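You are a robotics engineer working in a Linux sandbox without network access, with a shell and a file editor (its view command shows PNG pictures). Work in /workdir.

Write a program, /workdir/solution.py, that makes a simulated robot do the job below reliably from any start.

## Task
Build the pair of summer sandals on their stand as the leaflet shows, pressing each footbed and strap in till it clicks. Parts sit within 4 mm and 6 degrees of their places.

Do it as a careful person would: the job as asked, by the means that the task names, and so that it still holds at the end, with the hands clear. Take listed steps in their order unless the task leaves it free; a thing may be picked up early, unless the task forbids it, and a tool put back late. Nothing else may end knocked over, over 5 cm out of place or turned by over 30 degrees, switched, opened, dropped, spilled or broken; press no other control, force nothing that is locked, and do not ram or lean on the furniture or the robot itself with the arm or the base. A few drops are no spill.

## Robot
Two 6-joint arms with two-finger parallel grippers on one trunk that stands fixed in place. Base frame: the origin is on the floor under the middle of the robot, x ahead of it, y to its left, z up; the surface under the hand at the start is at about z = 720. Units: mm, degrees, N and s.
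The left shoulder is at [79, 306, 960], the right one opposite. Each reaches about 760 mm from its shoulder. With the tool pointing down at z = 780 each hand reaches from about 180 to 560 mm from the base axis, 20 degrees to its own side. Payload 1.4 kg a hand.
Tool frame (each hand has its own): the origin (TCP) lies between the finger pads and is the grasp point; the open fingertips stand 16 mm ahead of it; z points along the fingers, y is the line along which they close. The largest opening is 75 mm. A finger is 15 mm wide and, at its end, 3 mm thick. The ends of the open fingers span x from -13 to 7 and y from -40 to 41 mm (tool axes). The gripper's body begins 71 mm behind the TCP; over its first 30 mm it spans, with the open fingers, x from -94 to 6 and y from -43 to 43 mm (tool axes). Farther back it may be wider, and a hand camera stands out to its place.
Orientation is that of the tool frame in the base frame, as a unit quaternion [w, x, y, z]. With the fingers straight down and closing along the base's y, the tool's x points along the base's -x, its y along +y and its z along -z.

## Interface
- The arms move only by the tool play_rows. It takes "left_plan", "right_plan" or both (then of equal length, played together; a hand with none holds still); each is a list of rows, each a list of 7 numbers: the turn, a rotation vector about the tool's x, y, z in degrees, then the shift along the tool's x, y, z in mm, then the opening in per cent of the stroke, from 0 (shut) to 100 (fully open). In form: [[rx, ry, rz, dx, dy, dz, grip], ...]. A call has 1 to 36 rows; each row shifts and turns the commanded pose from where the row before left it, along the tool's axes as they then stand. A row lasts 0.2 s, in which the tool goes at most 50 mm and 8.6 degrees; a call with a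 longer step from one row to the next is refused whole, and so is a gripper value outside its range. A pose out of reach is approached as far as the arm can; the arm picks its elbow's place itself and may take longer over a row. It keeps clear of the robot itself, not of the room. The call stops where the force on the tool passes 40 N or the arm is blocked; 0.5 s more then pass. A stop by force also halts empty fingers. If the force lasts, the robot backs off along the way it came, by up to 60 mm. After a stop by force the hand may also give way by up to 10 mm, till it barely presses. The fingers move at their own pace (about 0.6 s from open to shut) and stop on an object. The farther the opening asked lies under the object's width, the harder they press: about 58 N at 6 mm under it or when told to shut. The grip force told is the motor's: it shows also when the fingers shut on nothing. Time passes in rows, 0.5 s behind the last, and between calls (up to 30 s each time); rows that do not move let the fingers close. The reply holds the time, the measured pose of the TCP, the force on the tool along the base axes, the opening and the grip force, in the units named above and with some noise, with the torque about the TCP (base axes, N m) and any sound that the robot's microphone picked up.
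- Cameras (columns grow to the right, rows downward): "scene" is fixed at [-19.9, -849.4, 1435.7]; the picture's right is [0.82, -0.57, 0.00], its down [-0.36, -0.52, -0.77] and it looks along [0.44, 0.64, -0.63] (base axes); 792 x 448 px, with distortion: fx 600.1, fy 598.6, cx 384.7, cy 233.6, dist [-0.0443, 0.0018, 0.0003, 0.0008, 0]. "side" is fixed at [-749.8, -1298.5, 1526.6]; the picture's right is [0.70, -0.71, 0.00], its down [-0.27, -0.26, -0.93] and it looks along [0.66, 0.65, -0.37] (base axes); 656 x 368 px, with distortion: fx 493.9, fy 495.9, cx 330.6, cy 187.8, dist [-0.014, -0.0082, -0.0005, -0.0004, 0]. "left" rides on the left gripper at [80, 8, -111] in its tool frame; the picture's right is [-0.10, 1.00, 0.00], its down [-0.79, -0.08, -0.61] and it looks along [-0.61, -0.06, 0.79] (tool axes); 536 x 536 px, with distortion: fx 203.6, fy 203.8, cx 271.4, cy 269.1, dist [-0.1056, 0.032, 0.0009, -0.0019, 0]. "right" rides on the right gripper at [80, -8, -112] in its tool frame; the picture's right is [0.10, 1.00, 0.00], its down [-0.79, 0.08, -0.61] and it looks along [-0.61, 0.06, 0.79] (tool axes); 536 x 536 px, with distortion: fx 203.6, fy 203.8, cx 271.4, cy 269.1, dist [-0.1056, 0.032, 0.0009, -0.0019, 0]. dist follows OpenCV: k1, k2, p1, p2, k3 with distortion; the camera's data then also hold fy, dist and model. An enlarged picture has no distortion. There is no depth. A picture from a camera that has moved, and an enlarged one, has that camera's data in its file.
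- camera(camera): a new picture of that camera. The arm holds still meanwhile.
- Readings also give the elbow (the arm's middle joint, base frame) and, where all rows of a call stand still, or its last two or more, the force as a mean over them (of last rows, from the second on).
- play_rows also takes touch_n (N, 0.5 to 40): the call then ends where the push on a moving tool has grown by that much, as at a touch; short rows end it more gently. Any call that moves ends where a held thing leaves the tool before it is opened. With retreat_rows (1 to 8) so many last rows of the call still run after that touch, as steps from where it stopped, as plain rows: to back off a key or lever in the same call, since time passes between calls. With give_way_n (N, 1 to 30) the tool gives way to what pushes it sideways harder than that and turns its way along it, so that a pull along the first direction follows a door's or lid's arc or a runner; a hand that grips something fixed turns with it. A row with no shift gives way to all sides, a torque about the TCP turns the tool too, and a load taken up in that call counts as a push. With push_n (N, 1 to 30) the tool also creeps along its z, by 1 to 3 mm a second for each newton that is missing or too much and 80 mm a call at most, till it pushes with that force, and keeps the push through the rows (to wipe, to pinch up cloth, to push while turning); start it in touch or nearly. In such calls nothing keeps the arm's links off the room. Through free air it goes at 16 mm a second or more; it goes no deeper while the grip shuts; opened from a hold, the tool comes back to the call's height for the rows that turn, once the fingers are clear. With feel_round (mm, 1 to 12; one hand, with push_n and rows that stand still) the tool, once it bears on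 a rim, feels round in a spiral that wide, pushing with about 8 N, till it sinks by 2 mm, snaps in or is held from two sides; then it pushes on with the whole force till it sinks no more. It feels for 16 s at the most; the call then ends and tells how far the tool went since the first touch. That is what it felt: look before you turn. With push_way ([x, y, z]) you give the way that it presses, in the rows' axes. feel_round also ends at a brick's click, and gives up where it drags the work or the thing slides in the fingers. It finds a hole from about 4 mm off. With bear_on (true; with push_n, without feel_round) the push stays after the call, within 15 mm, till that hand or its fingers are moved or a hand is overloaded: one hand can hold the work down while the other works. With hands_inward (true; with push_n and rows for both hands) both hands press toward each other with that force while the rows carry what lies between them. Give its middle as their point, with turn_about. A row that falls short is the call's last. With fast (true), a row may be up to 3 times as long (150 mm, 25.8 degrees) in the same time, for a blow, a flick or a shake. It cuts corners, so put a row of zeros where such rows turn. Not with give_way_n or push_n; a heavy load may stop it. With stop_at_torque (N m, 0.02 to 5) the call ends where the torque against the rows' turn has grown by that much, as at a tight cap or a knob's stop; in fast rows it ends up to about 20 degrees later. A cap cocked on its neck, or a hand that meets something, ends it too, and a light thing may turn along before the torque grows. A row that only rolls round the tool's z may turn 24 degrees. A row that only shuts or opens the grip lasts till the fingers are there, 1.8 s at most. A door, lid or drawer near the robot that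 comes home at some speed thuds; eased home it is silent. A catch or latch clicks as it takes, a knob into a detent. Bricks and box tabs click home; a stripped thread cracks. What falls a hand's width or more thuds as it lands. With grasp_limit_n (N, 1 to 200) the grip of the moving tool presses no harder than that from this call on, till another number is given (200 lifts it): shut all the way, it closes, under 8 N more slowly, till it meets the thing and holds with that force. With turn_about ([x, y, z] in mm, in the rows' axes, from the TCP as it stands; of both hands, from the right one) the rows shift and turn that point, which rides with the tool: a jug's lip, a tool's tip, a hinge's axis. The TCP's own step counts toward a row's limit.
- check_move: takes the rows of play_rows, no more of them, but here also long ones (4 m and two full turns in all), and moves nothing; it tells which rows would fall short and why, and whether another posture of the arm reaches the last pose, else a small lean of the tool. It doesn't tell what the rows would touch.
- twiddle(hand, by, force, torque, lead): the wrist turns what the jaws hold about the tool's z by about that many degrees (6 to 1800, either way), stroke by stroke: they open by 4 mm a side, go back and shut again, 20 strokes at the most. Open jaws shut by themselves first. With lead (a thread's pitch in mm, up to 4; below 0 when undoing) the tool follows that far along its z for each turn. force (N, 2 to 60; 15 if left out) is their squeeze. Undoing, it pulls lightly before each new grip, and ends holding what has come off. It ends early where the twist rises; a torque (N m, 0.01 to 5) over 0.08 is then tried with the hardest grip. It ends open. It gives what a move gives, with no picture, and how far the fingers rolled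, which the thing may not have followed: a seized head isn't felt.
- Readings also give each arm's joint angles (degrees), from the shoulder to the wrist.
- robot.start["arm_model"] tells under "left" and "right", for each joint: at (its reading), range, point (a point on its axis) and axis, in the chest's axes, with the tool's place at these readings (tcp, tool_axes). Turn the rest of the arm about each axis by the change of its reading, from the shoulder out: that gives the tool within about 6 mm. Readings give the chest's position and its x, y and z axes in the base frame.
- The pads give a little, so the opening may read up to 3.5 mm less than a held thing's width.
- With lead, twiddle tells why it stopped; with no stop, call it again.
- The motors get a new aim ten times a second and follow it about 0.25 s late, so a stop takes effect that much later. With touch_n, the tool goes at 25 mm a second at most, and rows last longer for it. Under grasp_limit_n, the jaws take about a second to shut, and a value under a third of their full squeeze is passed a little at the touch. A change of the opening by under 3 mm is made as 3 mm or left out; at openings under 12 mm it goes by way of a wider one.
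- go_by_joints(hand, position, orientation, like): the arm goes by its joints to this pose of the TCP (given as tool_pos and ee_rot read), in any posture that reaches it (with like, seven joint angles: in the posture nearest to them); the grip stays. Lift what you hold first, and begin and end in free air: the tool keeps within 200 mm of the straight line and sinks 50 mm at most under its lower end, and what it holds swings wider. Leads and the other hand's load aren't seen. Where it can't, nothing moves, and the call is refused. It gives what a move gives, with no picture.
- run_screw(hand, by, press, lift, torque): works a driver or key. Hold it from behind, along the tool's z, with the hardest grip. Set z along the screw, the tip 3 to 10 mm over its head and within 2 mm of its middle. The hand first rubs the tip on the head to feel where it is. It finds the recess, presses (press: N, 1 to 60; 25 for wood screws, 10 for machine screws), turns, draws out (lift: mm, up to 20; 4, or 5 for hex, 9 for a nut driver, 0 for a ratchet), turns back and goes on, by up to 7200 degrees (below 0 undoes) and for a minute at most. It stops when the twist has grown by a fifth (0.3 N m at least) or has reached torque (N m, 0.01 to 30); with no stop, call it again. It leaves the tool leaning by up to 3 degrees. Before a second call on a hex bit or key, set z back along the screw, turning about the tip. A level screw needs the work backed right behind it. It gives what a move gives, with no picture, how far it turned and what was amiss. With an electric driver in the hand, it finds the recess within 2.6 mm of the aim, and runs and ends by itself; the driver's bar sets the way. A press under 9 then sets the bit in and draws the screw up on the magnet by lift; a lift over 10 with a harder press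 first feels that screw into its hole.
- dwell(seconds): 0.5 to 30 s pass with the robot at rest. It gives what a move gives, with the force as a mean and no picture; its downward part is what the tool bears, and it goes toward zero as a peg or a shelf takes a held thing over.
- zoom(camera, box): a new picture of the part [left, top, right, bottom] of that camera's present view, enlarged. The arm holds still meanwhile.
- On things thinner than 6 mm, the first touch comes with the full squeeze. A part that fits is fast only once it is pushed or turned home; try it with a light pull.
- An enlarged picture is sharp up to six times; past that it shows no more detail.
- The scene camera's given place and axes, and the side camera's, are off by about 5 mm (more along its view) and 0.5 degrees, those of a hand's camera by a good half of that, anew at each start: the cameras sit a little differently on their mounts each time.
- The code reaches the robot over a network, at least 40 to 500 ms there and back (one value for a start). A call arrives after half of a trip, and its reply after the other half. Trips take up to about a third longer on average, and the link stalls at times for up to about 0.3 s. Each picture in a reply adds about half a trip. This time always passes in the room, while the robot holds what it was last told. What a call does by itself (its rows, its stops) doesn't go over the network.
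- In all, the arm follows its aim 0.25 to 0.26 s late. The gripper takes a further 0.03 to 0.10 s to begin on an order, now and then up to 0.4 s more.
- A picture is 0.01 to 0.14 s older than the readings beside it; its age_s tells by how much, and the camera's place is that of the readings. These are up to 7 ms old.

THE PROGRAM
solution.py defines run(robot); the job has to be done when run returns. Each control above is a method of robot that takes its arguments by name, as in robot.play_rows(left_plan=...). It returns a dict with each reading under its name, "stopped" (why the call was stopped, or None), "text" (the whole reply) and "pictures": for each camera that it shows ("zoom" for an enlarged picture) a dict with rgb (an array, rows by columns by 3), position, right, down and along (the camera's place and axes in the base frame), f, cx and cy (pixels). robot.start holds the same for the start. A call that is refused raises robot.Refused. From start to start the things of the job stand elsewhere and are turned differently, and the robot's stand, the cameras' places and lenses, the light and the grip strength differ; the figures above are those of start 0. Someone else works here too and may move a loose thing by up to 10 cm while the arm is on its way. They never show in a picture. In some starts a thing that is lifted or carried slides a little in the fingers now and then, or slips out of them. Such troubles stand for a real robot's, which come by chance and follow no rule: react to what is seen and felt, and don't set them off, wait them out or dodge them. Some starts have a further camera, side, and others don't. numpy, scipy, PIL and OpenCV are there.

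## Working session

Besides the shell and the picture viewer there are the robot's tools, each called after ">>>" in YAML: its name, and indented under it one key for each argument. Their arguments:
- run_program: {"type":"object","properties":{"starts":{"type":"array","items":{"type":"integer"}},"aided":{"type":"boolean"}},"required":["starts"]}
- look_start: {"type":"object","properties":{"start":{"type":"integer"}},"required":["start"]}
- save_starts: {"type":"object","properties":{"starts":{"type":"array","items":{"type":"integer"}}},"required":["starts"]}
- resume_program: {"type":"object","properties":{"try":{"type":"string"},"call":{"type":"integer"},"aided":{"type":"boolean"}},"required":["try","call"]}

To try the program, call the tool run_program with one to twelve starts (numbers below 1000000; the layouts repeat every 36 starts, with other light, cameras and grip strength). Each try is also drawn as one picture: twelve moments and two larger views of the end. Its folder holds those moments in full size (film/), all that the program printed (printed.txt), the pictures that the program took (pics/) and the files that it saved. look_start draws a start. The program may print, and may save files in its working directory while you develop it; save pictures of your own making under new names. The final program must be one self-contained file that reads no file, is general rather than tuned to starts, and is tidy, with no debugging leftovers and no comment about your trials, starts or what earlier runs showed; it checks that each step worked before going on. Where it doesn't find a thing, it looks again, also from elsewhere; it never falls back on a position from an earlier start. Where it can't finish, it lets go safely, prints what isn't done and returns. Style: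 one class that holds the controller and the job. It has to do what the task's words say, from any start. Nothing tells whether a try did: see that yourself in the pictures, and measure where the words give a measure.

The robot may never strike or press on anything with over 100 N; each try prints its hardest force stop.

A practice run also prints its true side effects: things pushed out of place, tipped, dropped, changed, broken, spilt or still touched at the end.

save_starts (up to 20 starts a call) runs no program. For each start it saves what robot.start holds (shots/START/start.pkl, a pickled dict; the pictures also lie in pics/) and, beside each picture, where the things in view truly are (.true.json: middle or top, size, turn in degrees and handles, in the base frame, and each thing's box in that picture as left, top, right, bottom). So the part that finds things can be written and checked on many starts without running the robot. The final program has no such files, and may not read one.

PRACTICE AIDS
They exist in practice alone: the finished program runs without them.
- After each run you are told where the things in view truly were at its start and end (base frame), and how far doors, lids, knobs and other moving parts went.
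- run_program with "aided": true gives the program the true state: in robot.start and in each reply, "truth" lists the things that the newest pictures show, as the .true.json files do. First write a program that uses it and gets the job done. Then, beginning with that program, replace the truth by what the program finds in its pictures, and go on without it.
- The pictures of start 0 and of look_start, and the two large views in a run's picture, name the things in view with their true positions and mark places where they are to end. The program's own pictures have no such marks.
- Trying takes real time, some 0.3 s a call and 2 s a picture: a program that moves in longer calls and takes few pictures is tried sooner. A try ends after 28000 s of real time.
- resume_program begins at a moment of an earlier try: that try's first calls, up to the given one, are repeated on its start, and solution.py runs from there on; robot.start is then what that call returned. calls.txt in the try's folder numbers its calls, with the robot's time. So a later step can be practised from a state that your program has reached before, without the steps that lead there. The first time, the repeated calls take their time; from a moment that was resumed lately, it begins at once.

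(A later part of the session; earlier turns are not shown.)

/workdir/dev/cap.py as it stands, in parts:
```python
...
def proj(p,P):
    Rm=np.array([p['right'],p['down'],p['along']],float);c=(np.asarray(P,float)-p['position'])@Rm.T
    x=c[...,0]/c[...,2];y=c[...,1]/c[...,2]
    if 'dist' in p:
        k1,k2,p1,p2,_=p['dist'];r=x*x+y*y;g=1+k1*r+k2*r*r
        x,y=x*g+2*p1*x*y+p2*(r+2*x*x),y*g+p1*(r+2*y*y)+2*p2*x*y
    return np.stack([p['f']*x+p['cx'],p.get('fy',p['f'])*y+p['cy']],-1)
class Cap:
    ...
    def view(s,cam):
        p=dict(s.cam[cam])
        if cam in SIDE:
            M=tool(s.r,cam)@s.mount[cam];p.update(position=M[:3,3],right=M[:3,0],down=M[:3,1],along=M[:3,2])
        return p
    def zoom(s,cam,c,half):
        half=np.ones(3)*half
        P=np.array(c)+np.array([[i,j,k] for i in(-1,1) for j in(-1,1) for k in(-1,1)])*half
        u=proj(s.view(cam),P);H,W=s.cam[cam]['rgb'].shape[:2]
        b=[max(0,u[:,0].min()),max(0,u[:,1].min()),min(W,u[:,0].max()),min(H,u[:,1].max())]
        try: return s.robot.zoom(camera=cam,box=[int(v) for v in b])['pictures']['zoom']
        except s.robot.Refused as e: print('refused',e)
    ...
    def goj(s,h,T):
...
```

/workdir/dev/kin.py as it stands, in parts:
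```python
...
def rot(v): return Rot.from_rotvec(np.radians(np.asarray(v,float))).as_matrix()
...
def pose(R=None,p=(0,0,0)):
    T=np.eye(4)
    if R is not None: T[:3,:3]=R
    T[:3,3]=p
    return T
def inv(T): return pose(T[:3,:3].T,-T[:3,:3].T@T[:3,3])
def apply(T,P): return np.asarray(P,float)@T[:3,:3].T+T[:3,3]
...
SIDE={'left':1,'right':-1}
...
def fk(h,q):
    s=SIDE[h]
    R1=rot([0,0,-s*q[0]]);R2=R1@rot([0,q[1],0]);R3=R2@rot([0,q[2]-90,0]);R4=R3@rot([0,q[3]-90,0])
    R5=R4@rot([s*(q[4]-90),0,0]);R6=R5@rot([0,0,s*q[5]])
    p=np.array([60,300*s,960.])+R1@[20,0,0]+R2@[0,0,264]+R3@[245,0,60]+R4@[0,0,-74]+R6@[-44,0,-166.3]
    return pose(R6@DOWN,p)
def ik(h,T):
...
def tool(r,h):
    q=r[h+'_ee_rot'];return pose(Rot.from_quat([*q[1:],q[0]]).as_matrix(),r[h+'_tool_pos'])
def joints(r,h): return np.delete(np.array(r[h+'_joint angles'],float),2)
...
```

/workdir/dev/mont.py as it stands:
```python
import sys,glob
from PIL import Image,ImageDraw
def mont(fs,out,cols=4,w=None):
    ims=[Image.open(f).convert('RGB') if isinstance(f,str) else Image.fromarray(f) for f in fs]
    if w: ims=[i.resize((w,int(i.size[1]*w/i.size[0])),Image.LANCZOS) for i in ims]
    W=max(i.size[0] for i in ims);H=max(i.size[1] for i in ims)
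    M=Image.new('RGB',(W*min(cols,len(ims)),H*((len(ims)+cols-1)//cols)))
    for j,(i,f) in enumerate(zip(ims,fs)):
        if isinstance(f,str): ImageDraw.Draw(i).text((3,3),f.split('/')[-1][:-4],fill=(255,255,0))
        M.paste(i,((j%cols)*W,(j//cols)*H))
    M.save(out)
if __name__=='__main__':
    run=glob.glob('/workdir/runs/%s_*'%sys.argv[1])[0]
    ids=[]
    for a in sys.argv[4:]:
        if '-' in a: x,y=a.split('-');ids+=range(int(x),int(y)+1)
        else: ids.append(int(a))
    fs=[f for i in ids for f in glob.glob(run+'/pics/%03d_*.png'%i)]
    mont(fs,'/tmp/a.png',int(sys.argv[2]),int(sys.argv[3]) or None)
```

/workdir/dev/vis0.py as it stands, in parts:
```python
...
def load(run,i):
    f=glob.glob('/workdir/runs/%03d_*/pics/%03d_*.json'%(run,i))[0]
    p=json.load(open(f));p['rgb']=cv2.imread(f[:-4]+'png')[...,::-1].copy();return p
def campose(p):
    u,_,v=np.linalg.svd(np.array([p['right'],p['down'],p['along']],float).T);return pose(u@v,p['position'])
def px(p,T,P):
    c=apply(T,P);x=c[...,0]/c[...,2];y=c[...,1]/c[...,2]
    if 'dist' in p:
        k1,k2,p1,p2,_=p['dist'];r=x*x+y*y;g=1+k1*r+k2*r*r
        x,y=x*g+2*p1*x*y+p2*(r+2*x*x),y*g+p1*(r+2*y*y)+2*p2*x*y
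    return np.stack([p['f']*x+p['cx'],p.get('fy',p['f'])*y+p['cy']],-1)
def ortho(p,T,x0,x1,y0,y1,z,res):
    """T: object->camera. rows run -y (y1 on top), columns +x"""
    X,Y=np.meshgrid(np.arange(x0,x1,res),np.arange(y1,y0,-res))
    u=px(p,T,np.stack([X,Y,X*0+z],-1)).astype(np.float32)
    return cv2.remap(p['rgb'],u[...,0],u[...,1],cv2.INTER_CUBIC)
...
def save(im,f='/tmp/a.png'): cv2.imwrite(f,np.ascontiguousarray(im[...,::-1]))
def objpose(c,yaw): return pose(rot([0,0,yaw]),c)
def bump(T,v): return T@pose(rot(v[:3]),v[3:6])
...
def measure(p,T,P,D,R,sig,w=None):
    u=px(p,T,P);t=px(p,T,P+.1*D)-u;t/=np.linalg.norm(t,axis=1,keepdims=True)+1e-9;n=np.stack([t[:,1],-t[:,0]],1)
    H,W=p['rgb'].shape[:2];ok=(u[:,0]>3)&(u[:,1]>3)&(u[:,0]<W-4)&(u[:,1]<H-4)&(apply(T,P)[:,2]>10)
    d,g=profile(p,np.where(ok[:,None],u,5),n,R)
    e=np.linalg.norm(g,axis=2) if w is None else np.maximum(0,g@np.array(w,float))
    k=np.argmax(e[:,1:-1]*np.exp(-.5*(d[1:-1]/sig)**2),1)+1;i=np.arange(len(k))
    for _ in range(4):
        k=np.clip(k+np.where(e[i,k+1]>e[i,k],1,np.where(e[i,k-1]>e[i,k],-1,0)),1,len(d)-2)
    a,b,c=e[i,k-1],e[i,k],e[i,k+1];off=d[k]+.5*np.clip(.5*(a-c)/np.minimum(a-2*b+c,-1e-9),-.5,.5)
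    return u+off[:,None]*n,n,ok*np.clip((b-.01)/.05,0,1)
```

View /tmp/a.png

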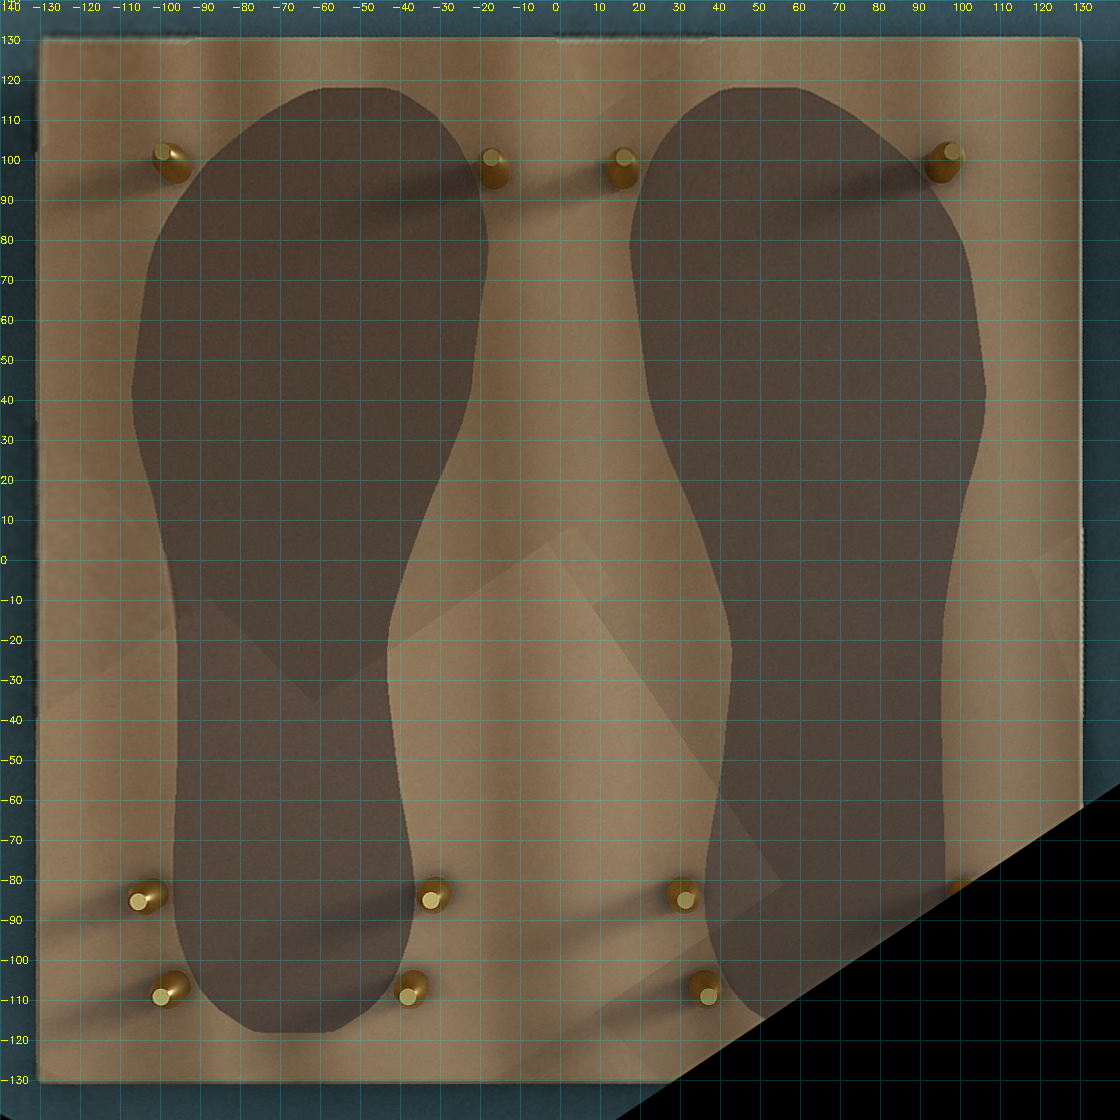

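```bash
cd /workdir/dev; python3 -c "
from vis0 import *
T=np.load('T72.npy');p=load(7,2)
res=.125
im=ortho(p,T,-140,140,-140,140,12,res)
for i in (3,4,5,6):
    o=ortho(load(7,i),T,-140,140,-140,140,12,res);k=cv2.erode((o.sum(2)>0).astype(np.uint8),np.ones((15,15)))>0;im[k]=o[k]
f=cv2.GaussianBlur(im.astype(np.float32),(0,0),1.5)
m=((f[...,0]-f[...,2])/(f.sum(2)+1)<0.135)&(f[...,0]>f[...,2])&(f[...,0]<112)
m=cv2.morphologyEx(m.astype(np.uint8),cv2.MORPH_OPEN,np.ones((21,21)))
cs=sorted(cv2.findContours(m,0,1)[0],key=cv2.contourArea)[::-1][:2]
c=min(cs,key=lambda c:c[:,0,0].mean())
V=cv2.approxPolyDP(c,2.2,True)[:,0]*res;V=np.c_[V[:,0]-140,140-V[:,1]]
print(len(V),V.round(1).tolist())
cv2.polylines(im,[cv2.approxPolyDP(c,2.2,True)],True,(255,0,0))
for v in cv2.approxPolyDP(c,2.2,True)[:,0]: cv2.circle(im,tuple(map(int,v)),5,(0,255,0),-1)
save(np.rot90(cv2.resize(im[100:-100,200:1100],None,fx=.7,fy=.7,interpolation=cv2.INTER_AREA)))
"
```

```text
238 [[-25.5, 54.4], [-28.1, 54.4], [-28.1, 51.6], [-27.2, 51.5], [-27.2, 49.8], [-30.2, 49.6], [-30.2, 48.0], [-31.2, 47.9], [-31.2, 43.8], [-30.5, 42.8], [-31.0, 41.9], [-31.1, 43.0], [-31.8, 43.1], [-31.8, 44.5], [-32.6, 44.8], [-32.6, 46.9], [-34.9, 46.9], [-35.0, 48.8], [-36.0, 48.8], [-36.1, 49.9], [-38.6, 49.9], [-39.5, 48.9], [-39.6, 50.4], [-41.2, 50.5], [-41.2, 53.4], [-44.2, 53.4], [-44.2, 50.4], [-44.8, 50.0], [-44.9, 52.4], [-49.2, 52.4], [-49.4, 55.9], [-52.2, 55.9], [-52.0, 52.4], [-49.2, 52.2], [-49.4, 51.6], [-52.5, 51.8], [-52.2, 48.0], [-48.2, 48.0], [-48.1, 49.6], [-47.4, 49.0], [-44.8, 48.8], [-45.2, 48.6], [-45.4, 47.4], [-46.9, 47.1], [-47.0, 47.5], [-49.5, 47.5], [-49.9, 44.8], [-50.5, 44.9], [-50.6, 45.6], [-53.1, 45.6], [-53.1, 44.1], [-53.9, 43.1], [-54.0, 44.5], [-55.0, 44.5], [-55.2, 44.9], [-55.0, 45.4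], [-54.0, 45.4], [-54.0, 48.4], [-55.0, 48.6], [-54.0, 48.9], [-54.0, 52.9], [-56.2, 53.0], [-54.9, 53.2], [-54.9, 55.8], [-57.4, 56.0], [-57.2, 56.4], [-54.9, 56.4], [-54.9, 59.2], [-56.9, 59.2], [-57.1, 60.0], [-60.8, 60.2], [-60.8, 56.1], [-61.2, 54.8], [-61.8, 55.0], [-61.8, 55.9], [-66.0, 55.9], [-66.1, 53.6], [-66.9, 53.5], [-67.0, 56.4], [-69.5, 56.4], [-69.6, 57.6], [-70.6, 57.8], [-70.6, 59.5], [-73.2, 59.5], [-73.2, 58.2], [-74.1, 58.1], [-74.1, 55.1], [-71.6, 54.9], [-71.6, 52.8], [-72.1, 51.9], [-72.8, 51.9], [-73.0, 51.1], [-73.4, 51.2], [-73.4, 53.5], [-76.1, 53.5], [-77.1, 52.8], [-79.4, 52.8], [-79.6, 51.2], [-79.9, 53.2], [-83.2, 53.0], [-83.2, 50.1], [-82.2, 49.8], [-83.6, 49.6], [-83.6, 46.9], [-82.8, 46.8], [-82.6, 46.4], [-79.4, 46.4], [-79.4, 48.4], [-78.2, 48.8], [-78.0, 46.2], [-76.8, 46.0], [-76.9, 45.0], [-80.1, 45.0], [-80.2, 41.8], [-81.8, 41.8], [-81.9, 42.9], [-82.4, 43.1], [-85.9, 43.1], [-85.8, 40.2], [-86.6, 40.2], [-86.8, 43.0], [-87.8, 43.2], [-86.0, 43.4], [-86.1, 47.2], [-85.0, 47.4], [-85.0, 50.4], [-86.2, 50.4], [-86.6, 51.1], [-88.9, 51.1], [-89.1, 54.0], [-91.8, 54.0], [-91.9, 48.8], [-90.5, 48.6], [-92.2, 48.5], [-92.4, 47.9], [-92.5, 49.8], [-95.2, 49.8], [-95.2, 47.1], [-92.9, 47.0], [-92.6, 43.2], [-93.2, 43.6], [-95.9, 43.6], [-96.0, 45.6], [-98.6, 45.6], [-98.6, 43.1], [-96.6, 43.0], [-96.9, 40.6], [-106.4, 40.6], [-106.4, 36.9], [-105.2, 30.6], [-103.0, 30.5], [-103.1, 30.1], [-104.6, 30.1], [-104.6, 27.5], [-104.2, 27.4], [-103.8, 23.9], [-101.4, 16.2], [-98.9, 2.9], [-96.9, -0.5], [-96.6, -3.8], [-95.6, -8.1], [-95.6, -11.1], [-94.9, -14.0], [-95.5, -15.0], [-95.5, -21.0], [-95.1, -21.9], [-95.1, -49.9], [-96.6, -81.2], [-96.1, -90.2], [-95.4, -92.2], [-95.1, -94.6], [-92.9, -101.1], [-92.9, -102.4], [-92.0, -102.6], [-92.0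, -104.1], [-90.6, -107.4], [-87.9, -109.9], [-87.4, -109.9], [-86.5, -111.2], [-83.8, -113.0], [-83.6, -113.5], [-78.6, -116.9], [-76.5, -117.5], [-76.2, -118.0], [-56.8, -118.0], [-48.1, -112.8], [-41.8, -112.0], [-42.0, -106.9], [-40.5, -104.0], [-40.5, -102.2], [-39.0, -97.0], [-38.4, -96.1], [-36.6, -89.1], [-35.9, -88.6], [-35.9, -86.1], [-36.4, -84.2], [-36.1, -80.2], [-37.1, -76.8], [-37.1, -74.2], [-37.8, -73.5], [-37.8, -71.0], [-38.2, -70.5], [-38.8, -65.6], [-40.1, -60.5], [-42.0, -46.2], [-42.2, -41.5], [-42.9, -39.6], [-43.0, -35.4], [-43.9, -30.1], [-43.6, -19.5], [-41.9, -10.9], [-41.2, -9.9], [-39.5, -3.0], [-38.6, -2.1], [-38.4, 0.4], [-37.2, 2.6], [-35.1, 9.5], [-33.9, 11.6], [-32.2, 17.0], [-31.5, 17.9], [-29.2, 24.2], [-28.5, 25.2], [-28.1, 27.2], [-27.6, 27.6], [-26.1, 31.9], [-26.1, 32.9], [-24.9, 34.9], [-24.9, 37.4], [-26.2, 37.4], [-26.4, 37.8], [-25.0, 37.9], [-25.0, 38.8], [-24.0, 38.9], [-23.0, 41.9], [-22.5, 51.0], [-24.1, 51.2], [-24.1, 53.1], [-25.4, 53.1]]
```

View /tmp/a.png

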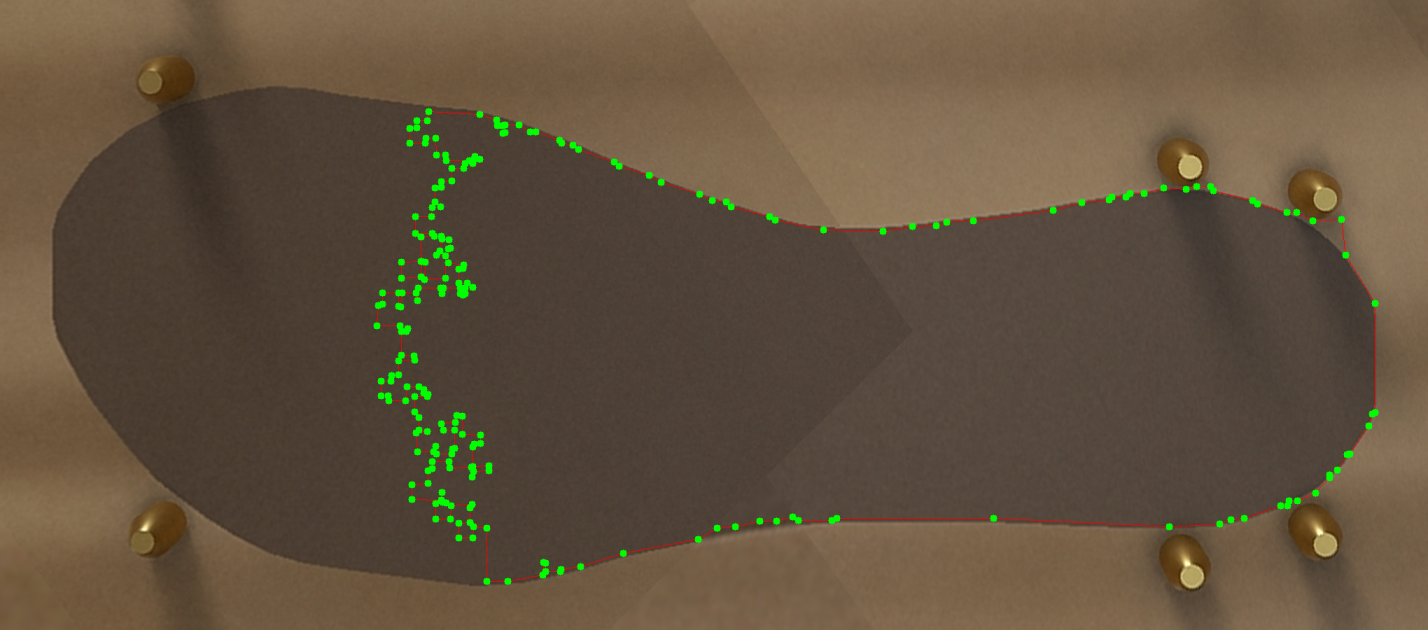

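```bash
cd /workdir/dev; cat > bund.py <<'E'
from vis0 import *
ST=[(-118,57,76.5),(-112,46.5,86),(-106,41.5,91),(-95,38,95),(-83,36.5,96.5),(-60,40,95.8),(-40,42.5,95.5),(-24,43.5,95.8),(-12,42,96.5),(5,36.5,99.5),(20,30.5,102.5),(33,25,106),(42,22.7,106.7),(60,20.3,104.7),(78,18,101.5),(90,19.3,95.5),(100,22.7,88),(110,29.5,75),(116,38,65),(118,43,59.5)]
V0=np.array([(o,y) for y,i,o in ST]+[(i,y) for y,i,o in ST[::-1]],float)-[65,0]
def vnormals(V):
    e=np.roll(V,-1,0)-V;e/=np.linalg.norm(e,axis=1,keepdims=True);n=np.c_[e[:,1],-e[:,0]]
    m=n+np.roll(n,1,0);return m/(m*n).sum(1,keepdims=True)
N0=vnormals(V0)
def ring(V,z,k=2,closed=True):
    V=np.c_[V,np.ones(len(V))*z] if V.shape[1]==2 else V
    A=V if closed else V[:-1];B=np.roll(V,-1,0) if closed else V[1:]
    t=(np.arange(k)+.5)/k
    P=(A[:,None]+(B-A)[:,None]*t[None,:,None]).reshape(-1,3);D=np.repeat((B-A)/np.linalg.norm(B-A,axis=1,keepdims=True),k,0)
    return P,D
def coarse(p,T,P,D,span=20,step=1.5,yaws=(-3,-1.5,0,1.5,3),sm=1.5):
    L=cv2.GaussianBlur(np.log(p['rgb'].astype(np.float32)+12),(0,0),sm*1.5)
    gx,gy=cv2.Sobel(L,-1,1,0),cv2.Sobel(L,-1,0,1);best=(-1,None);H,W=L.shape[:2]
    for a in yaws:
      for dx in np.arange(-span,span+.1,step):
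        for dy in np.arange(-span,span+.1,step):
            Tv=bump(T,[0,0,a,dx,dy,0]);u=px(p,Tv,P);t=px(p,Tv,P+.1*D)-u;t/=np.linalg.norm(t,axis=1,keepdims=True)
            ok=(u[:,0]>0)&(u[:,1]>0)&(u[:,0]<W-1)&(u[:,1]<H-1);i,j=u[ok,1].astype(int),u[ok,0].astype(int)
            g=gx[i,j]*t[ok,1:]-gy[i,j]*t[ok,:1]
            s=np.minimum(np.abs(g[:,0]-g[:,2]),.6).sum()
            if s>best[0]: best=(s,Tv)
    return best[1]
def bundle(groups,model,th,sd,sched=((10,4),(6,2.5),(4,1.5),(4,1.2)),verbose=True):
    """groups: dicts with T, pics, kind. model(th,g)-> list of (P,D,visible,polarity)"""
    th=np.array(th,float);th0=th.copy();sd=np.array(sd,float);free=np.nonzero(sd>0)[0]
    for R,sig in sched:
        M=[]
        for g in groups:
            cs=model(th,g);m=[]
            for p in g['pics']:
                r=[measure(p,g['T'],P,D,R,sig,pol) for P,D,v,pol in cs]
                m.append([np.concatenate([x[k] for x in r]) for k in range(3)]);m[-1][2]=m[-1][2]*np.concatenate([np.ones(len(c[0]))*c[2] for c in cs])
            M.append(m)
        def res(g,m,th,v):
            P=np.concatenate([c[0] for c in model(th,g)]);T=bump(g['T'],v)
            return np.concatenate([(((px(p,T,P)-a)*n).sum(1))[w>0] for p,(a,n,w) in zip(g['pics'],m)])
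        for it in range(4):
            n=len(free)+6*len(groups);A=np.zeros((n,n));b=np.zeros(n);rs=[]
            for k,(g,m) in enumerate(zip(groups,M)):
                w=np.concatenate([x[2][x[2]>0] for x in m]);r=res(g,m,th,np.zeros(6));rs.append(r)
                J=[]
                for f in free: t=th.copy();t[f]+=1e-3;J.append((res(g,m,t,np.zeros(6))-r)/1e-3)
                for f in range(6): J.append((res(g,m,th,np.eye(6)[f]*1e-3)-r)/1e-3)
                J=np.array(J).T;w=w/(1+(r/(.4*sig))**2);idx=np.r_[np.arange(len(free)),len(free)+6*k+np.arange(6)]
                A[np.ix_(idx,idx)]+=J.T@(J*w[:,None]);b[idx]-=J.T@(w*r)
            i=np.arange(len(free));A[i,i]+=1/sd[free]**2;b[i]-=(th-th0)[free]/sd[free]**2
            A+=np.eye(n)*.02
            d=np.linalg.solve(A,b);th[free]+=d[:len(free)]
            for k,g in enumerate(groups): g['T']=bump(g['T'],d[len(free)+6*k:][:6])
        if verbose: print(R,sig,np.array([np.median(np.abs(r)) for r in rs]))
    return th
def draw(p,T,cs,k=1):
    im=cv2.resize(p['rgb'],None,fx=k,fy=k,interpolation=cv2.INTER_CUBIC)
    for P,D,v,_ in cs:
        for u in px(p,T,P[np.ones(len(P))*v>0]):
            if np.abs(u).max()<5000: cv2.circle(im,tuple(np.round((u+.5)*k-.5).astype(int).tolist()),1,(0,255,0),-1)
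    return im
E
cat > m1.py <<'E'
from bund import *
import pickle
def stand(th,g):
    V=V0+N0*th[:len(V0),None]+[65,0];cs=[]
    for s in(1,-1):
        P,D=ring((V*[s,1])[::s],12,3);cs.append((P,D,1,(1,1,1)))
    P,D=ring(np.array([[-131,-131],[131,-131],[131,131],[-131,131.]]),th[-1],30);cs.append((P,D,1,None))
    return cs
g=dict(T=np.load('T72.npy'),pics=[load(7,i) for i in(2,3,4,5,6)])
th=np.r_[np.zeros(len(V0)),11.3]
cs=stand(th,g)
import bund
for pol in (1,-1):
    print(pol,measure(g['pics'][0],g['T'],cs[0][0],cs[0][1],4,2,(pol,pol,pol))[2].mean())
E
python3 m1.py
```

```text
1 0.41111924807230626
-1 0.8583333333333333
```

```bash
cd /workdir/dev; sed -i 's/n=np.stack(\[t\[:,1\],-t\[:,0\]\],1)$/n=np.stack([-t[:,1],t[:,0]],1)/' vis0.py; grep -n "n=np.stack" vis0.py
cat > m1.py <<'E'
from bund import *
import pickle
def stand(th,g):
    V=V0+N0*th[:len(V0),None]+[65,0];cs=[]
    for s in(1,-1):
        P,D=ring((V*[s,1])[::s],12,3);cs.append((P,D,1,(1,1,1)))
    P,D=ring(np.array([[-131,-131],[131,-131],[131,131],[-131,131.]]),th[-1],30);cs.append((P,D,.3,None))
    return cs
g=dict(T=np.load('T72.npy'),pics=[load(7,i) for i in(2,3,4,5,6)])
th=bundle([g],stand,np.r_[np.zeros(len(V0)),11.3],np.r_[np.ones(len(V0))*2,0])
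V=V0+N0*th[:len(V0),None];print(V.round(1).tolist());np.save('Vprint.npy',V)
G=[]
def plat(th,g):
    s=g['side'];n=len(V0);Vo=V+N0*th[:n,None];cs=[]
    cam=inv(g['T'])[:3,3]
    for off,z in((0,24),):
        P,D=ring(((Vo+N0*off)*[s,1])[::s],z,2);cs.append((P,D,1,None))
    return cs
for ids,s,c in(((9,10,11),1,[390,-311]),((20,21),1,[390,-311]),((31,32,33),1,[390,-311]),((36,37,38),1,[390,-311]),((43,44,45),-1,[390,110]),((14,15,16),1,[390,-311])):
    pics=[load(7,i) for i in ids];T=inv(campose(pics[0]))@objpose([*c,729],-90)@pose(None,[3*s,0,0])
    g=dict(T=T,pics=pics,side=s);P,D,_,_=plat(np.zeros(40),g)[0]
    g['T']=coarse(pics[0],T,P,D,16,1.5);G.append(g)
th=bundle(G,plat,np.zeros(40),np.zeros(40))
pickle.dump([g['T'] for g in G],open('G7.pkl','wb'))
from mont import mont
mont([draw(g['pics'][0],g['T'],plat(th,g)) for g in G],'/tmp/a.png',3)
E
python3 m1.py
```

```text
51:    u=px(p,T,P);t=px(p,T,P+.1*D)-u;t/=np.linalg.norm(t,axis=1,keepdims=True)+1e-9;n=np.stack([-t[:,1],t[:,0]],1)
10 4 [0.22]
6 2.5 [0.21]
4 1.5 [0.2]
4 1.2 [0.2]
[[11.5, -117.9], [20.7, -111.7], [25.6, -105.8], [30.1, -95.0], [31.7, -83.0], [30.9, -60.0], [30.3, -40.0], [30.4, -24.0], [31.2, -12.0], [34.1, 5.1], [37.5, 20.0], [41.1, 33.0], [41.7, 42.0], [39.6, 60.0], [36.6, 78.0], [30.2, 89.8], [22.7, 99.7], [10.1, 110.1], [0.0, 116.0], [-5.5, 117.9], [-22.0, 118.0], [-27.1, 116.1], [-35.5, 110.0], [-42.2, 99.9], [-45.6, 90.0], [-47.6, 78.0], [-45.0, 60.0], [-42.8, 41.9], [-40.5, 32.8], [-34.9, 19.8], [-29.0, 4.8], [-23.5, -12.1], [-21.7, -24.0], [-23.0, -39.9], [-25.8, -59.9], [-29.3, -83.0], [-27.5, -95.1], [-23.1, -105.8], [-18.2, -111.7], [-8.0, -118.1]]
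10 4 [0.67 0.77 1.83 1.97 1.21 0.38]
6 2.5 [0.45 0.4  1.14 0.92 0.4  0.38]
4 1.5 [0.41 0.26 0.82 0.59 0.27 0.29]
4 1.2 [0.38 0.24 0.81 0.46 0.24 0.32]
```

View /tmp/a.png

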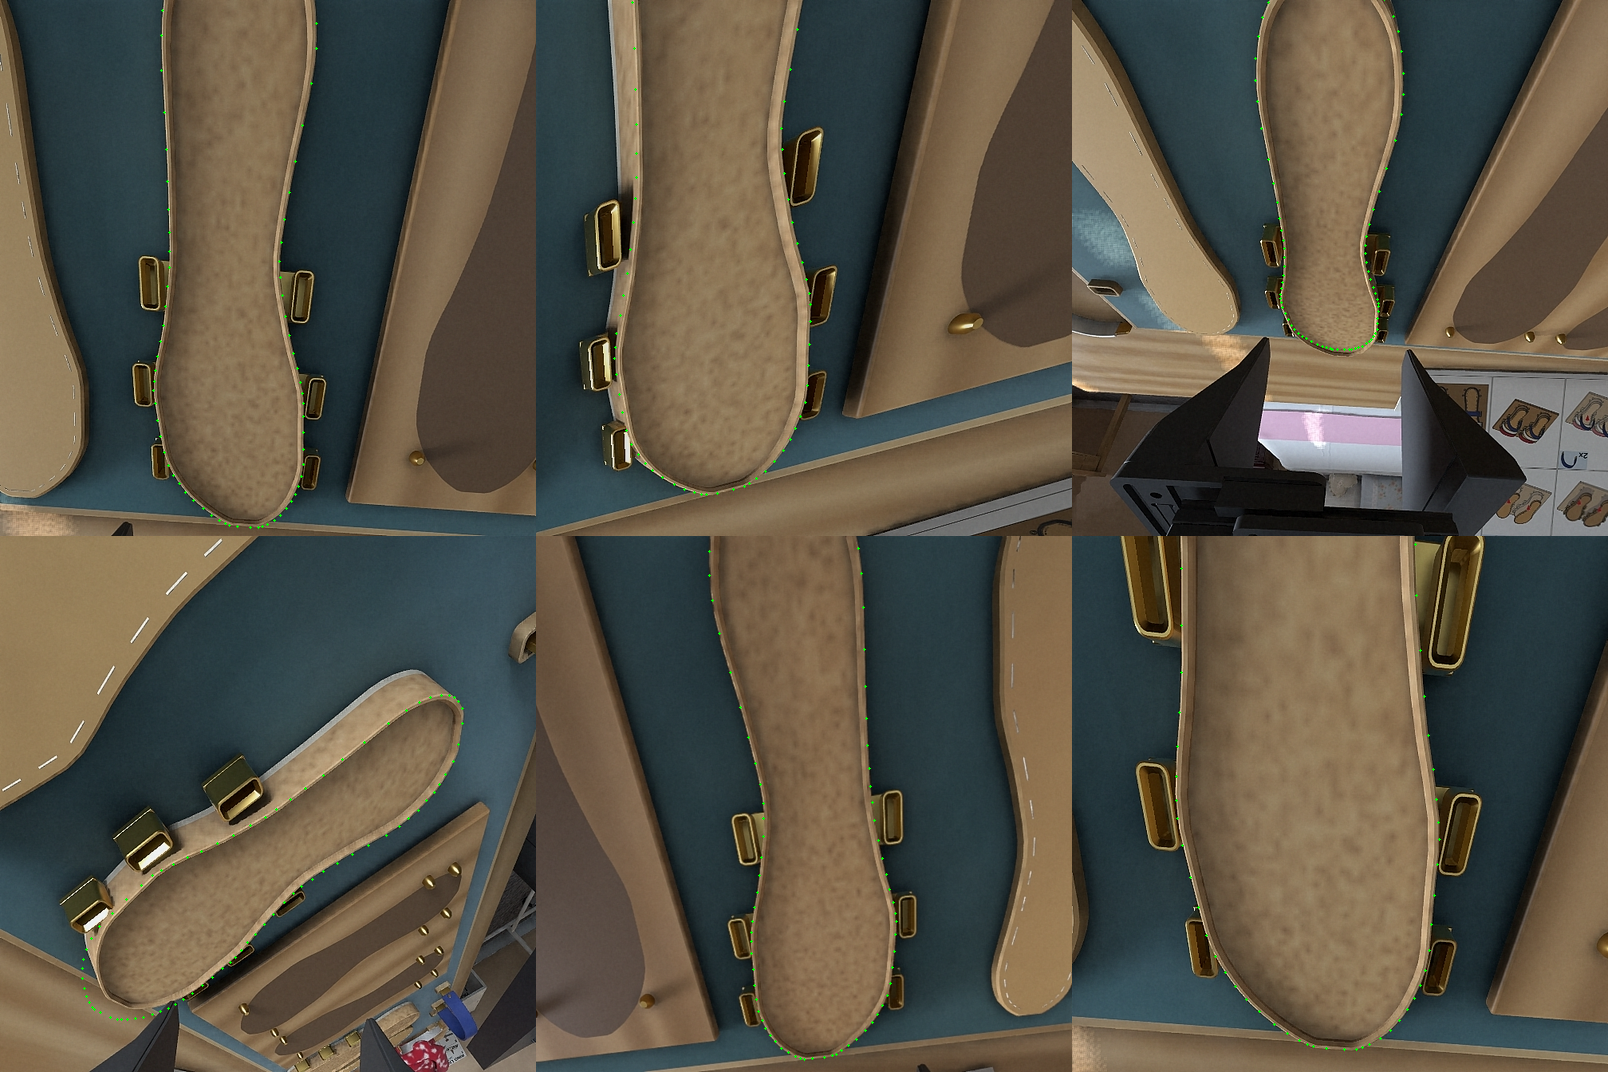

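```bash
cd /workdir
cat > solution.py <<'E'
import sys,os,time,pickle
sys.path.insert(0,'/workdir/dev')
from cap import *
def run(robot):
    c=Cap(robot);log=[]
    TR=robot.start['truth']
    st=[t for t in TR if t['name']=='sandal stand'][0];S=np.array(st['centre'])
    rng=np.random.default_rng(int(S[0]))
    def snap(cam,t,half=None):
        if half is None:
            R=np.abs(rot([0,0,t['yaw']]));sz=np.array(t['size'])
            half=R@(sz if t['tilt']<45 else sz[[0,2,1]])/2+(8 if cam not in SIDE else 15)
        p=c.zoom(cam,t['centre'],half)
        if p is not None: log.append(dict(cam=cam,thing=t,pic=p,q=joints(c.r,cam) if cam in SIDE else None,tool=tool(c.r,cam) if cam in SIDE else None,k=len(log)))
    for h in SIDE: c.goj(h,fk(h,[-45,0,95,80,90,0]))
    parts=[t for t in TR if 'size' in t and t['name'] not in('leaflet','teal felt board')]
    for t in parts:
        u=proj(c.view('scene'),t['centre'])
        if 20<u[0]<770 and 20<u[1]<430: snap('scene',t)
    for h in SIDE:
        Q=[]
        while len(Q)<16:
            q=rng.uniform([-20,-20,30,-30,50,-110],[70,70,150,85,130,110]);T=fk(h,q)
            if not 860<T[2,3]<1020 or T[2,2]>-.5: continue
            G=apply(T,[[0,0,16],[-94,60,-71],[-94,-60,-71],[90,0,-111],[-44,0,-240]])
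            if G[:,0].max()>S[0]+170 or G[:,0].min()<190 or G[:,2].min()<850: continue
            d=apply(inv(T),S)-c.mount[h][:3,3]
            if d[2]<50 or not -5<np.degrees(np.arctan2(-d[0],d[2]))<22 or abs(d[1])>.6*d[2] or np.linalg.norm(d)>430: continue
            Q.append(q)
        q0=ik(h,c.C[h])[0]
        while Q:
            i=int(np.argmin([np.abs((q-q0)*[1,1,1,1,1,.5]).sum() for q in Q]));q0=Q.pop(i);T=fk(h,q0)
            c.goj(h,T);snap(h,st)
            cand=[]
            for t in parts:
                d=apply(inv(T),t['centre'])-c.mount[h][:3,3]
                if t is not st and d[2]>50 and -8<np.degrees(np.arctan2(-d[0],d[2]))<25 and abs(d[1])<1.1*d[2]: cand.append((np.linalg.norm(d),len(cand),t))
            for _,_,t in sorted(cand)[:2]: snap(h,t)
        c.goj(h,fk(h,[-45,0,95,80,90,0]))
    pickle.dump((log,c.mount,TR),open('log.pkl','wb'))
E
```

```text
(no output)
```

>>> run_program:
  starts: [7,20,10,15]
  aided: true

```text
start 7: the program ran to its end; ended at 187 s after 113 calls; force stops 0; side effects: none; picture: runs/008_start7/film.png
truly, at the start (base frame, mm): sandal stand middle [504.0, 2.0, 740.0], turned -91.0 degrees; left cork platform middle [540.0, 211.0, 741.0], turned -91.0 degrees; right cork platform middle [529.0, -209.0, 741.0], turned -91.0 degrees; left footbed middle [526.0, -336.0, 735.0], turned -91.0 degrees; red toe strap middle [563.0, -481.0, 735.0], turned 101.0 degrees; white middle strap middle [374.0, 387.0, 763.0], turned -91.0 degrees; blue instep strap middle [358.0, -249.0, 773.0], turned -91.0 degrees; right footbed middle [543.0, 338.0, 735.0], turned -91.0 degrees; red toe strap middle [555.0, 419.0, 755.0], turned -1.0 degrees; white middle strap middle [449.0, -474.0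, 735.0], turned 134.0 degrees; blue instep strap middle [371.0, 260.0, 773.0], turned -91.0 degrees; floral shorts middle [459.0, 569.0, 754.0], its own corners (two of the hem, then the upper outer ends) [[449.0, 523.0, 721.0], [578.0, 532.0, 721.0], [578.0, 636.0, 725.0], [429.0, 662.0, 722.0]], the middle of its top edge [535.0, 589.0, 721.0], 18% lying open
truly, at the end (base frame, mm): sandal stand middle [504.0, 2.0, 740.0], turned -91.0 degrees; left cork platform middle [540.0, 211.0, 741.0], turned -91.0 degrees; right cork platform middle [529.0, -209.0, 741.0], turned -91.0 degrees; left footbed middle [526.0, -336.0, 735.0], turned -91.0 degrees; red toe strap middle [563.0, -481.0, 735.0], turned 101.0 degrees; white middle strap middle [374.0, 387.0, 763.0], turned -91.0 degrees; blue instep strap middle [358.0, -249.0, 773.0], turned -91.0 degrees; right footbed middle [543.0, 338.0, 735.0], turned -91.0 degrees; red toe strap middle [555.0, 419.0, 755.0], turned -1.0 degrees; white middle strap middle [449.0, -474.0, 735.0], turned 134.0 degrees; blue instep strap middle [371.0, 260.0, 773.0], turned -91.0 degrees; floral shorts middle [459.0, 569.0, 754.0], its own corners (two of the hem, then the upper outer ends) [[449.0, 523.0, 721.0], [578.0, 532.0, 721.0], [578.0, 636.0, 725.0], [429.0, 662.0, 722.0]], the middle of its top edge [535.0, 589.0, 721.0], 18% lying open

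start 20: the program ran to its end; ended at 130 s after 110 calls; force stops 0; side effects: none; picture: runs/008_start20/film.png
truly, at the start (base frame, mm): sandal stand middle [380.0, -121.0, 740.0], turned -91.0 degrees; left cork platform middle [412.0, 89.0, 741.0], turned -91.0 degrees; right cork platform middle [408.0, -332.0, 741.0], turned -91.0 degrees; left footbed middle [479.0, -467.0, 735.0], turned -97.0 degrees; red toe strap middle [244.0, -588.0, 730.0], turned -179.0 degrees; white middle strap middle [249.0, 315.0, 735.0], turned -158.0 degrees; blue instep strap middle [237.0, -374.0, 773.0], turned -91.0 degrees; right footbed middle [414.0, 216.0, 735.0], turned -91.0 degrees; red toe strap middle [410.0, 327.0, 736.0], turned 86.0 degrees; white middle strap middle [347.0, -597.0, 730.0], turned -176.0 degrees; blue instep strap middle [243.0, 136.0, 773.0], turned -91.0 degrees; floral shorts middle [309.0, 469.0, 753.0], its own corners (two of the hem, then the upper outer ends) [[299.0, 423.0, 721.0], [428.0, 432.0, 721.0], [427.0, 536.0, 725.0], [279.0, 562.0, 722.0]], the middle of its top edge [385.0, 489.0, 721.0], 18% lying open; teal felt board middle [375.0, -121.0, 728.0], turned -91.0 degrees
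truly, at the end (base frame, mm): sandal stand middle [380.0, -121.0, 740.0], turned -91.0 degrees; left cork platform middle [412.0, 89.0, 741.0], turned -91.0 degrees; right cork platform middle [408.0, -332.0, 741.0], turned -91.0 degrees; left footbed middle [479.0, -467.0, 735.0], turned -97.0 degrees; red toe strap middle [244.0, -588.0, 730.0], turned -179.0 degrees; white middle strap middle [249.0, 315.0, 735.0], turned -158.0 degrees; blue instep strap middle [237.0, -374.0, 773.0], turned -91.0 degrees; right footbed middle [414.0, 216.0, 735.0], turned -91.0 degrees; red toe strap middle [410.0, 327.0, 736.0], turned 86.0 degrees; white middle strap middle [347.0, -597.0, 730.0], turned -176.0 degrees; blue instep strap middle [243.0, 136.0, 773.0], turned -91.0 degrees; floral shorts middle [309.0, 469.0, 753.0], its own corners (two of the hem, then the upper outer ends) [[299.0, 423.0, 721.0], [428.0, 432.0, 721.0], [427.0, 536.0, 725.0], [279.0, 562.0, 722.0]], the middle of its top edge [385.0, 489.0, 721.0], 18% lying open

start 10: the program ran to its end; ended at 152 s after 113 calls; force stops 0; side effects: none; picture: runs/008_start10/film.png
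truly, at the start (base frame, mm): sandal stand middle [495.0, -15.0, 740.0], turned -90.0 degrees; left cork platform middle [525.0, 195.0, 741.0], turned -90.0 degrees; right cork platform middle [524.0, -226.0, 741.0], turned -90.0 degrees; left footbed middle [524.0, -352.0, 735.0], turned -90.0 degrees; red toe strap middle [621.0, -447.0, 736.0], turned -117.0 degrees; white middle strap middle [421.0, 412.0, 739.0], turned -7.0 degrees; blue instep strap middle [354.0, -270.0, 773.0], turned -90.0 degrees; right footbed middle [592.0, 328.0, 735.0], turned 87.0 degrees; red toe strap middle [535.0, 403.0, 755.0], turned 0.0 degrees; white middle strap middle [355.0, -439.0, 739.0], turned 167.0 degrees; blue instep strap middle [355.0, 240.0, 773.0], turned -90.0 degrees; floral shorts middle [459.0, 569.0, 754.0], its own corners (two of the hem, then the upper outer ends) [[449.0, 523.0, 721.0], [578.0, 532.0, 721.0], [578.0, 636.0, 725.0], [429.0, 662.0, 722.0]], the middle of its top edge [535.0, 589.0, 721.0], 18% lying open; teal felt board middle [490.0, -15.0, 728.0], turned -90.0 degrees
truly, at the end (base frame, mm): sandal stand middle [495.0, -15.0, 740.0], turned -90.0 degrees; left cork platform middle [525.0, 195.0, 741.0], turned -90.0 degrees; right cork platform middle [524.0, -226.0, 741.0], turned -90.0 degrees; left footbed middle [524.0, -352.0, 735.0], turned -90.0 degrees; red toe strap middle [621.0, -447.0, 736.0], turned -117.0 degrees; white middle strap middle [421.0, 412.0, 739.0], turned -7.0 degrees; blue instep strap middle [354.0, -270.0, 773.0], turned -90.0 degrees; right footbed middle [592.0, 328.0, 735.0], turned 87.0 degrees; red toe strap middle [535.0, 403.0, 755.0], turned 0.0 degrees; white middle strap middle [355.0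, -439.0, 739.0], turned 167.0 degrees; blue instep strap middle [355.0, 240.0, 773.0], turned -90.0 degrees; floral shorts middle [459.0, 569.0, 754.0], its own corners (two of the hem, then the upper outer ends) [[449.0, 523.0, 721.0], [578.0, 532.0, 721.0], [578.0, 636.0, 725.0], [429.0, 662.0, 722.0]], the middle of its top edge [535.0, 589.0, 721.0], 18% lying open

start 15: the program ran to its end; ended at 199 s after 120 calls; force stops 0; side effects: none; picture: runs/008_start15/film.png
truly, at the start (base frame, mm): sandal stand middle [466.0, -53.0, 740.0], turned -92.0 degrees; left cork platform middle [504.0, 156.0, 741.0], turned -92.0 degrees; right cork platform middle [487.0, -265.0, 741.0], turned -92.0 degrees; left footbed middle [482.0, -391.0, 735.0], turned -92.0 degrees; red toe strap middle [437.0, -508.0, 736.0], turned -64.0 degrees; white middle strap middle [342.0, 334.0, 763.0], turned -92.0 degrees; blue instep strap middle [315.0, -302.0, 773.0], turned -92.0 degrees; right footbed middle [510.0, 282.0, 735.0], turned -92.0 degrees; red toe strap middle [523.0, 363.0, 755.0], turned -2.0 degrees; white middle strap middle [314.0, -481.0, 735.0], turned -15.0 degrees; blue instep strap middle [336.0, 207.0, 773.0], turned -92.0 degrees; floral shorts middle [409.0, 519.0, 754.0], its own corners (two of the hem, then the upper outer ends) [[399.0, 473.0, 721.0], [528.0, 482.0, 721.0], [528.0, 586.0, 725.0], [379.0, 612.0, 722.0]], the middle of its top edge [485.0, 539.0, 721.0], 18% lying open; teal felt board middle [461.0, -53.0, 728.0], turned -92.0 degrees
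truly, at the end (base frame, mm): sandal stand middle [466.0, -53.0, 740.0], turned -92.0 degrees; left cork platform middle [504.0, 156.0, 741.0], turned -92.0 degrees; right cork platform middle [487.0, -265.0, 741.0], turned -92.0 degrees; left footbed middle [482.0, -391.0, 735.0], turned -92.0 degrees; red toe strap middle [437.0, -508.0, 736.0], turned -64.0 degrees; white middle strap middle [342.0, 334.0, 763.0], turned -92.0 degrees; blue instep strap middle [315.0, -302.0, 773.0], turned -92.0 degrees; right footbed middle [510.0, 282.0, 735.0], turned -92.0 degrees; red toe strap middle [523.0, 363.0, 755.0], turned -2.0 degrees; white middle strap middle [314.0, -481.0, 735.0], turned -15.0 degrees; blue instep strap middle [336.0, 207.0, 773.0], turned -92.0 degrees; floral shorts middle [409.0, 519.0, 754.0], its own corners (two of the hem, then the upper outer ends) [[399.0, 473.0, 721.0], [528.0, 482.0, 721.0], [528.0, 586.0, 725.0], [379.0, 612.0, 722.0]], the middle of its top edge [485.0, 539.0, 721.0], 18% lying open
```

```bash
cd /workdir; ls -la runs/*/log.pkl; df -h . | tail -1
```

```text
-rw-r--r-- 1 agent agent 68615329 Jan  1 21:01 runs/008_start10/log.pkl
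-rw-r--r-- 1 agent agent 73790401 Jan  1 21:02 runs/008_start15/log.pkl
-rw-r--r-- 1 agent agent 66027790 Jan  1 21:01 runs/008_start20/log.pkl
-rw-r--r-- 1 agent agent 67752692 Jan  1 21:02 runs/008_start7/log.pkl
/dev/vda        252G  2.1G   80G   3% /
```

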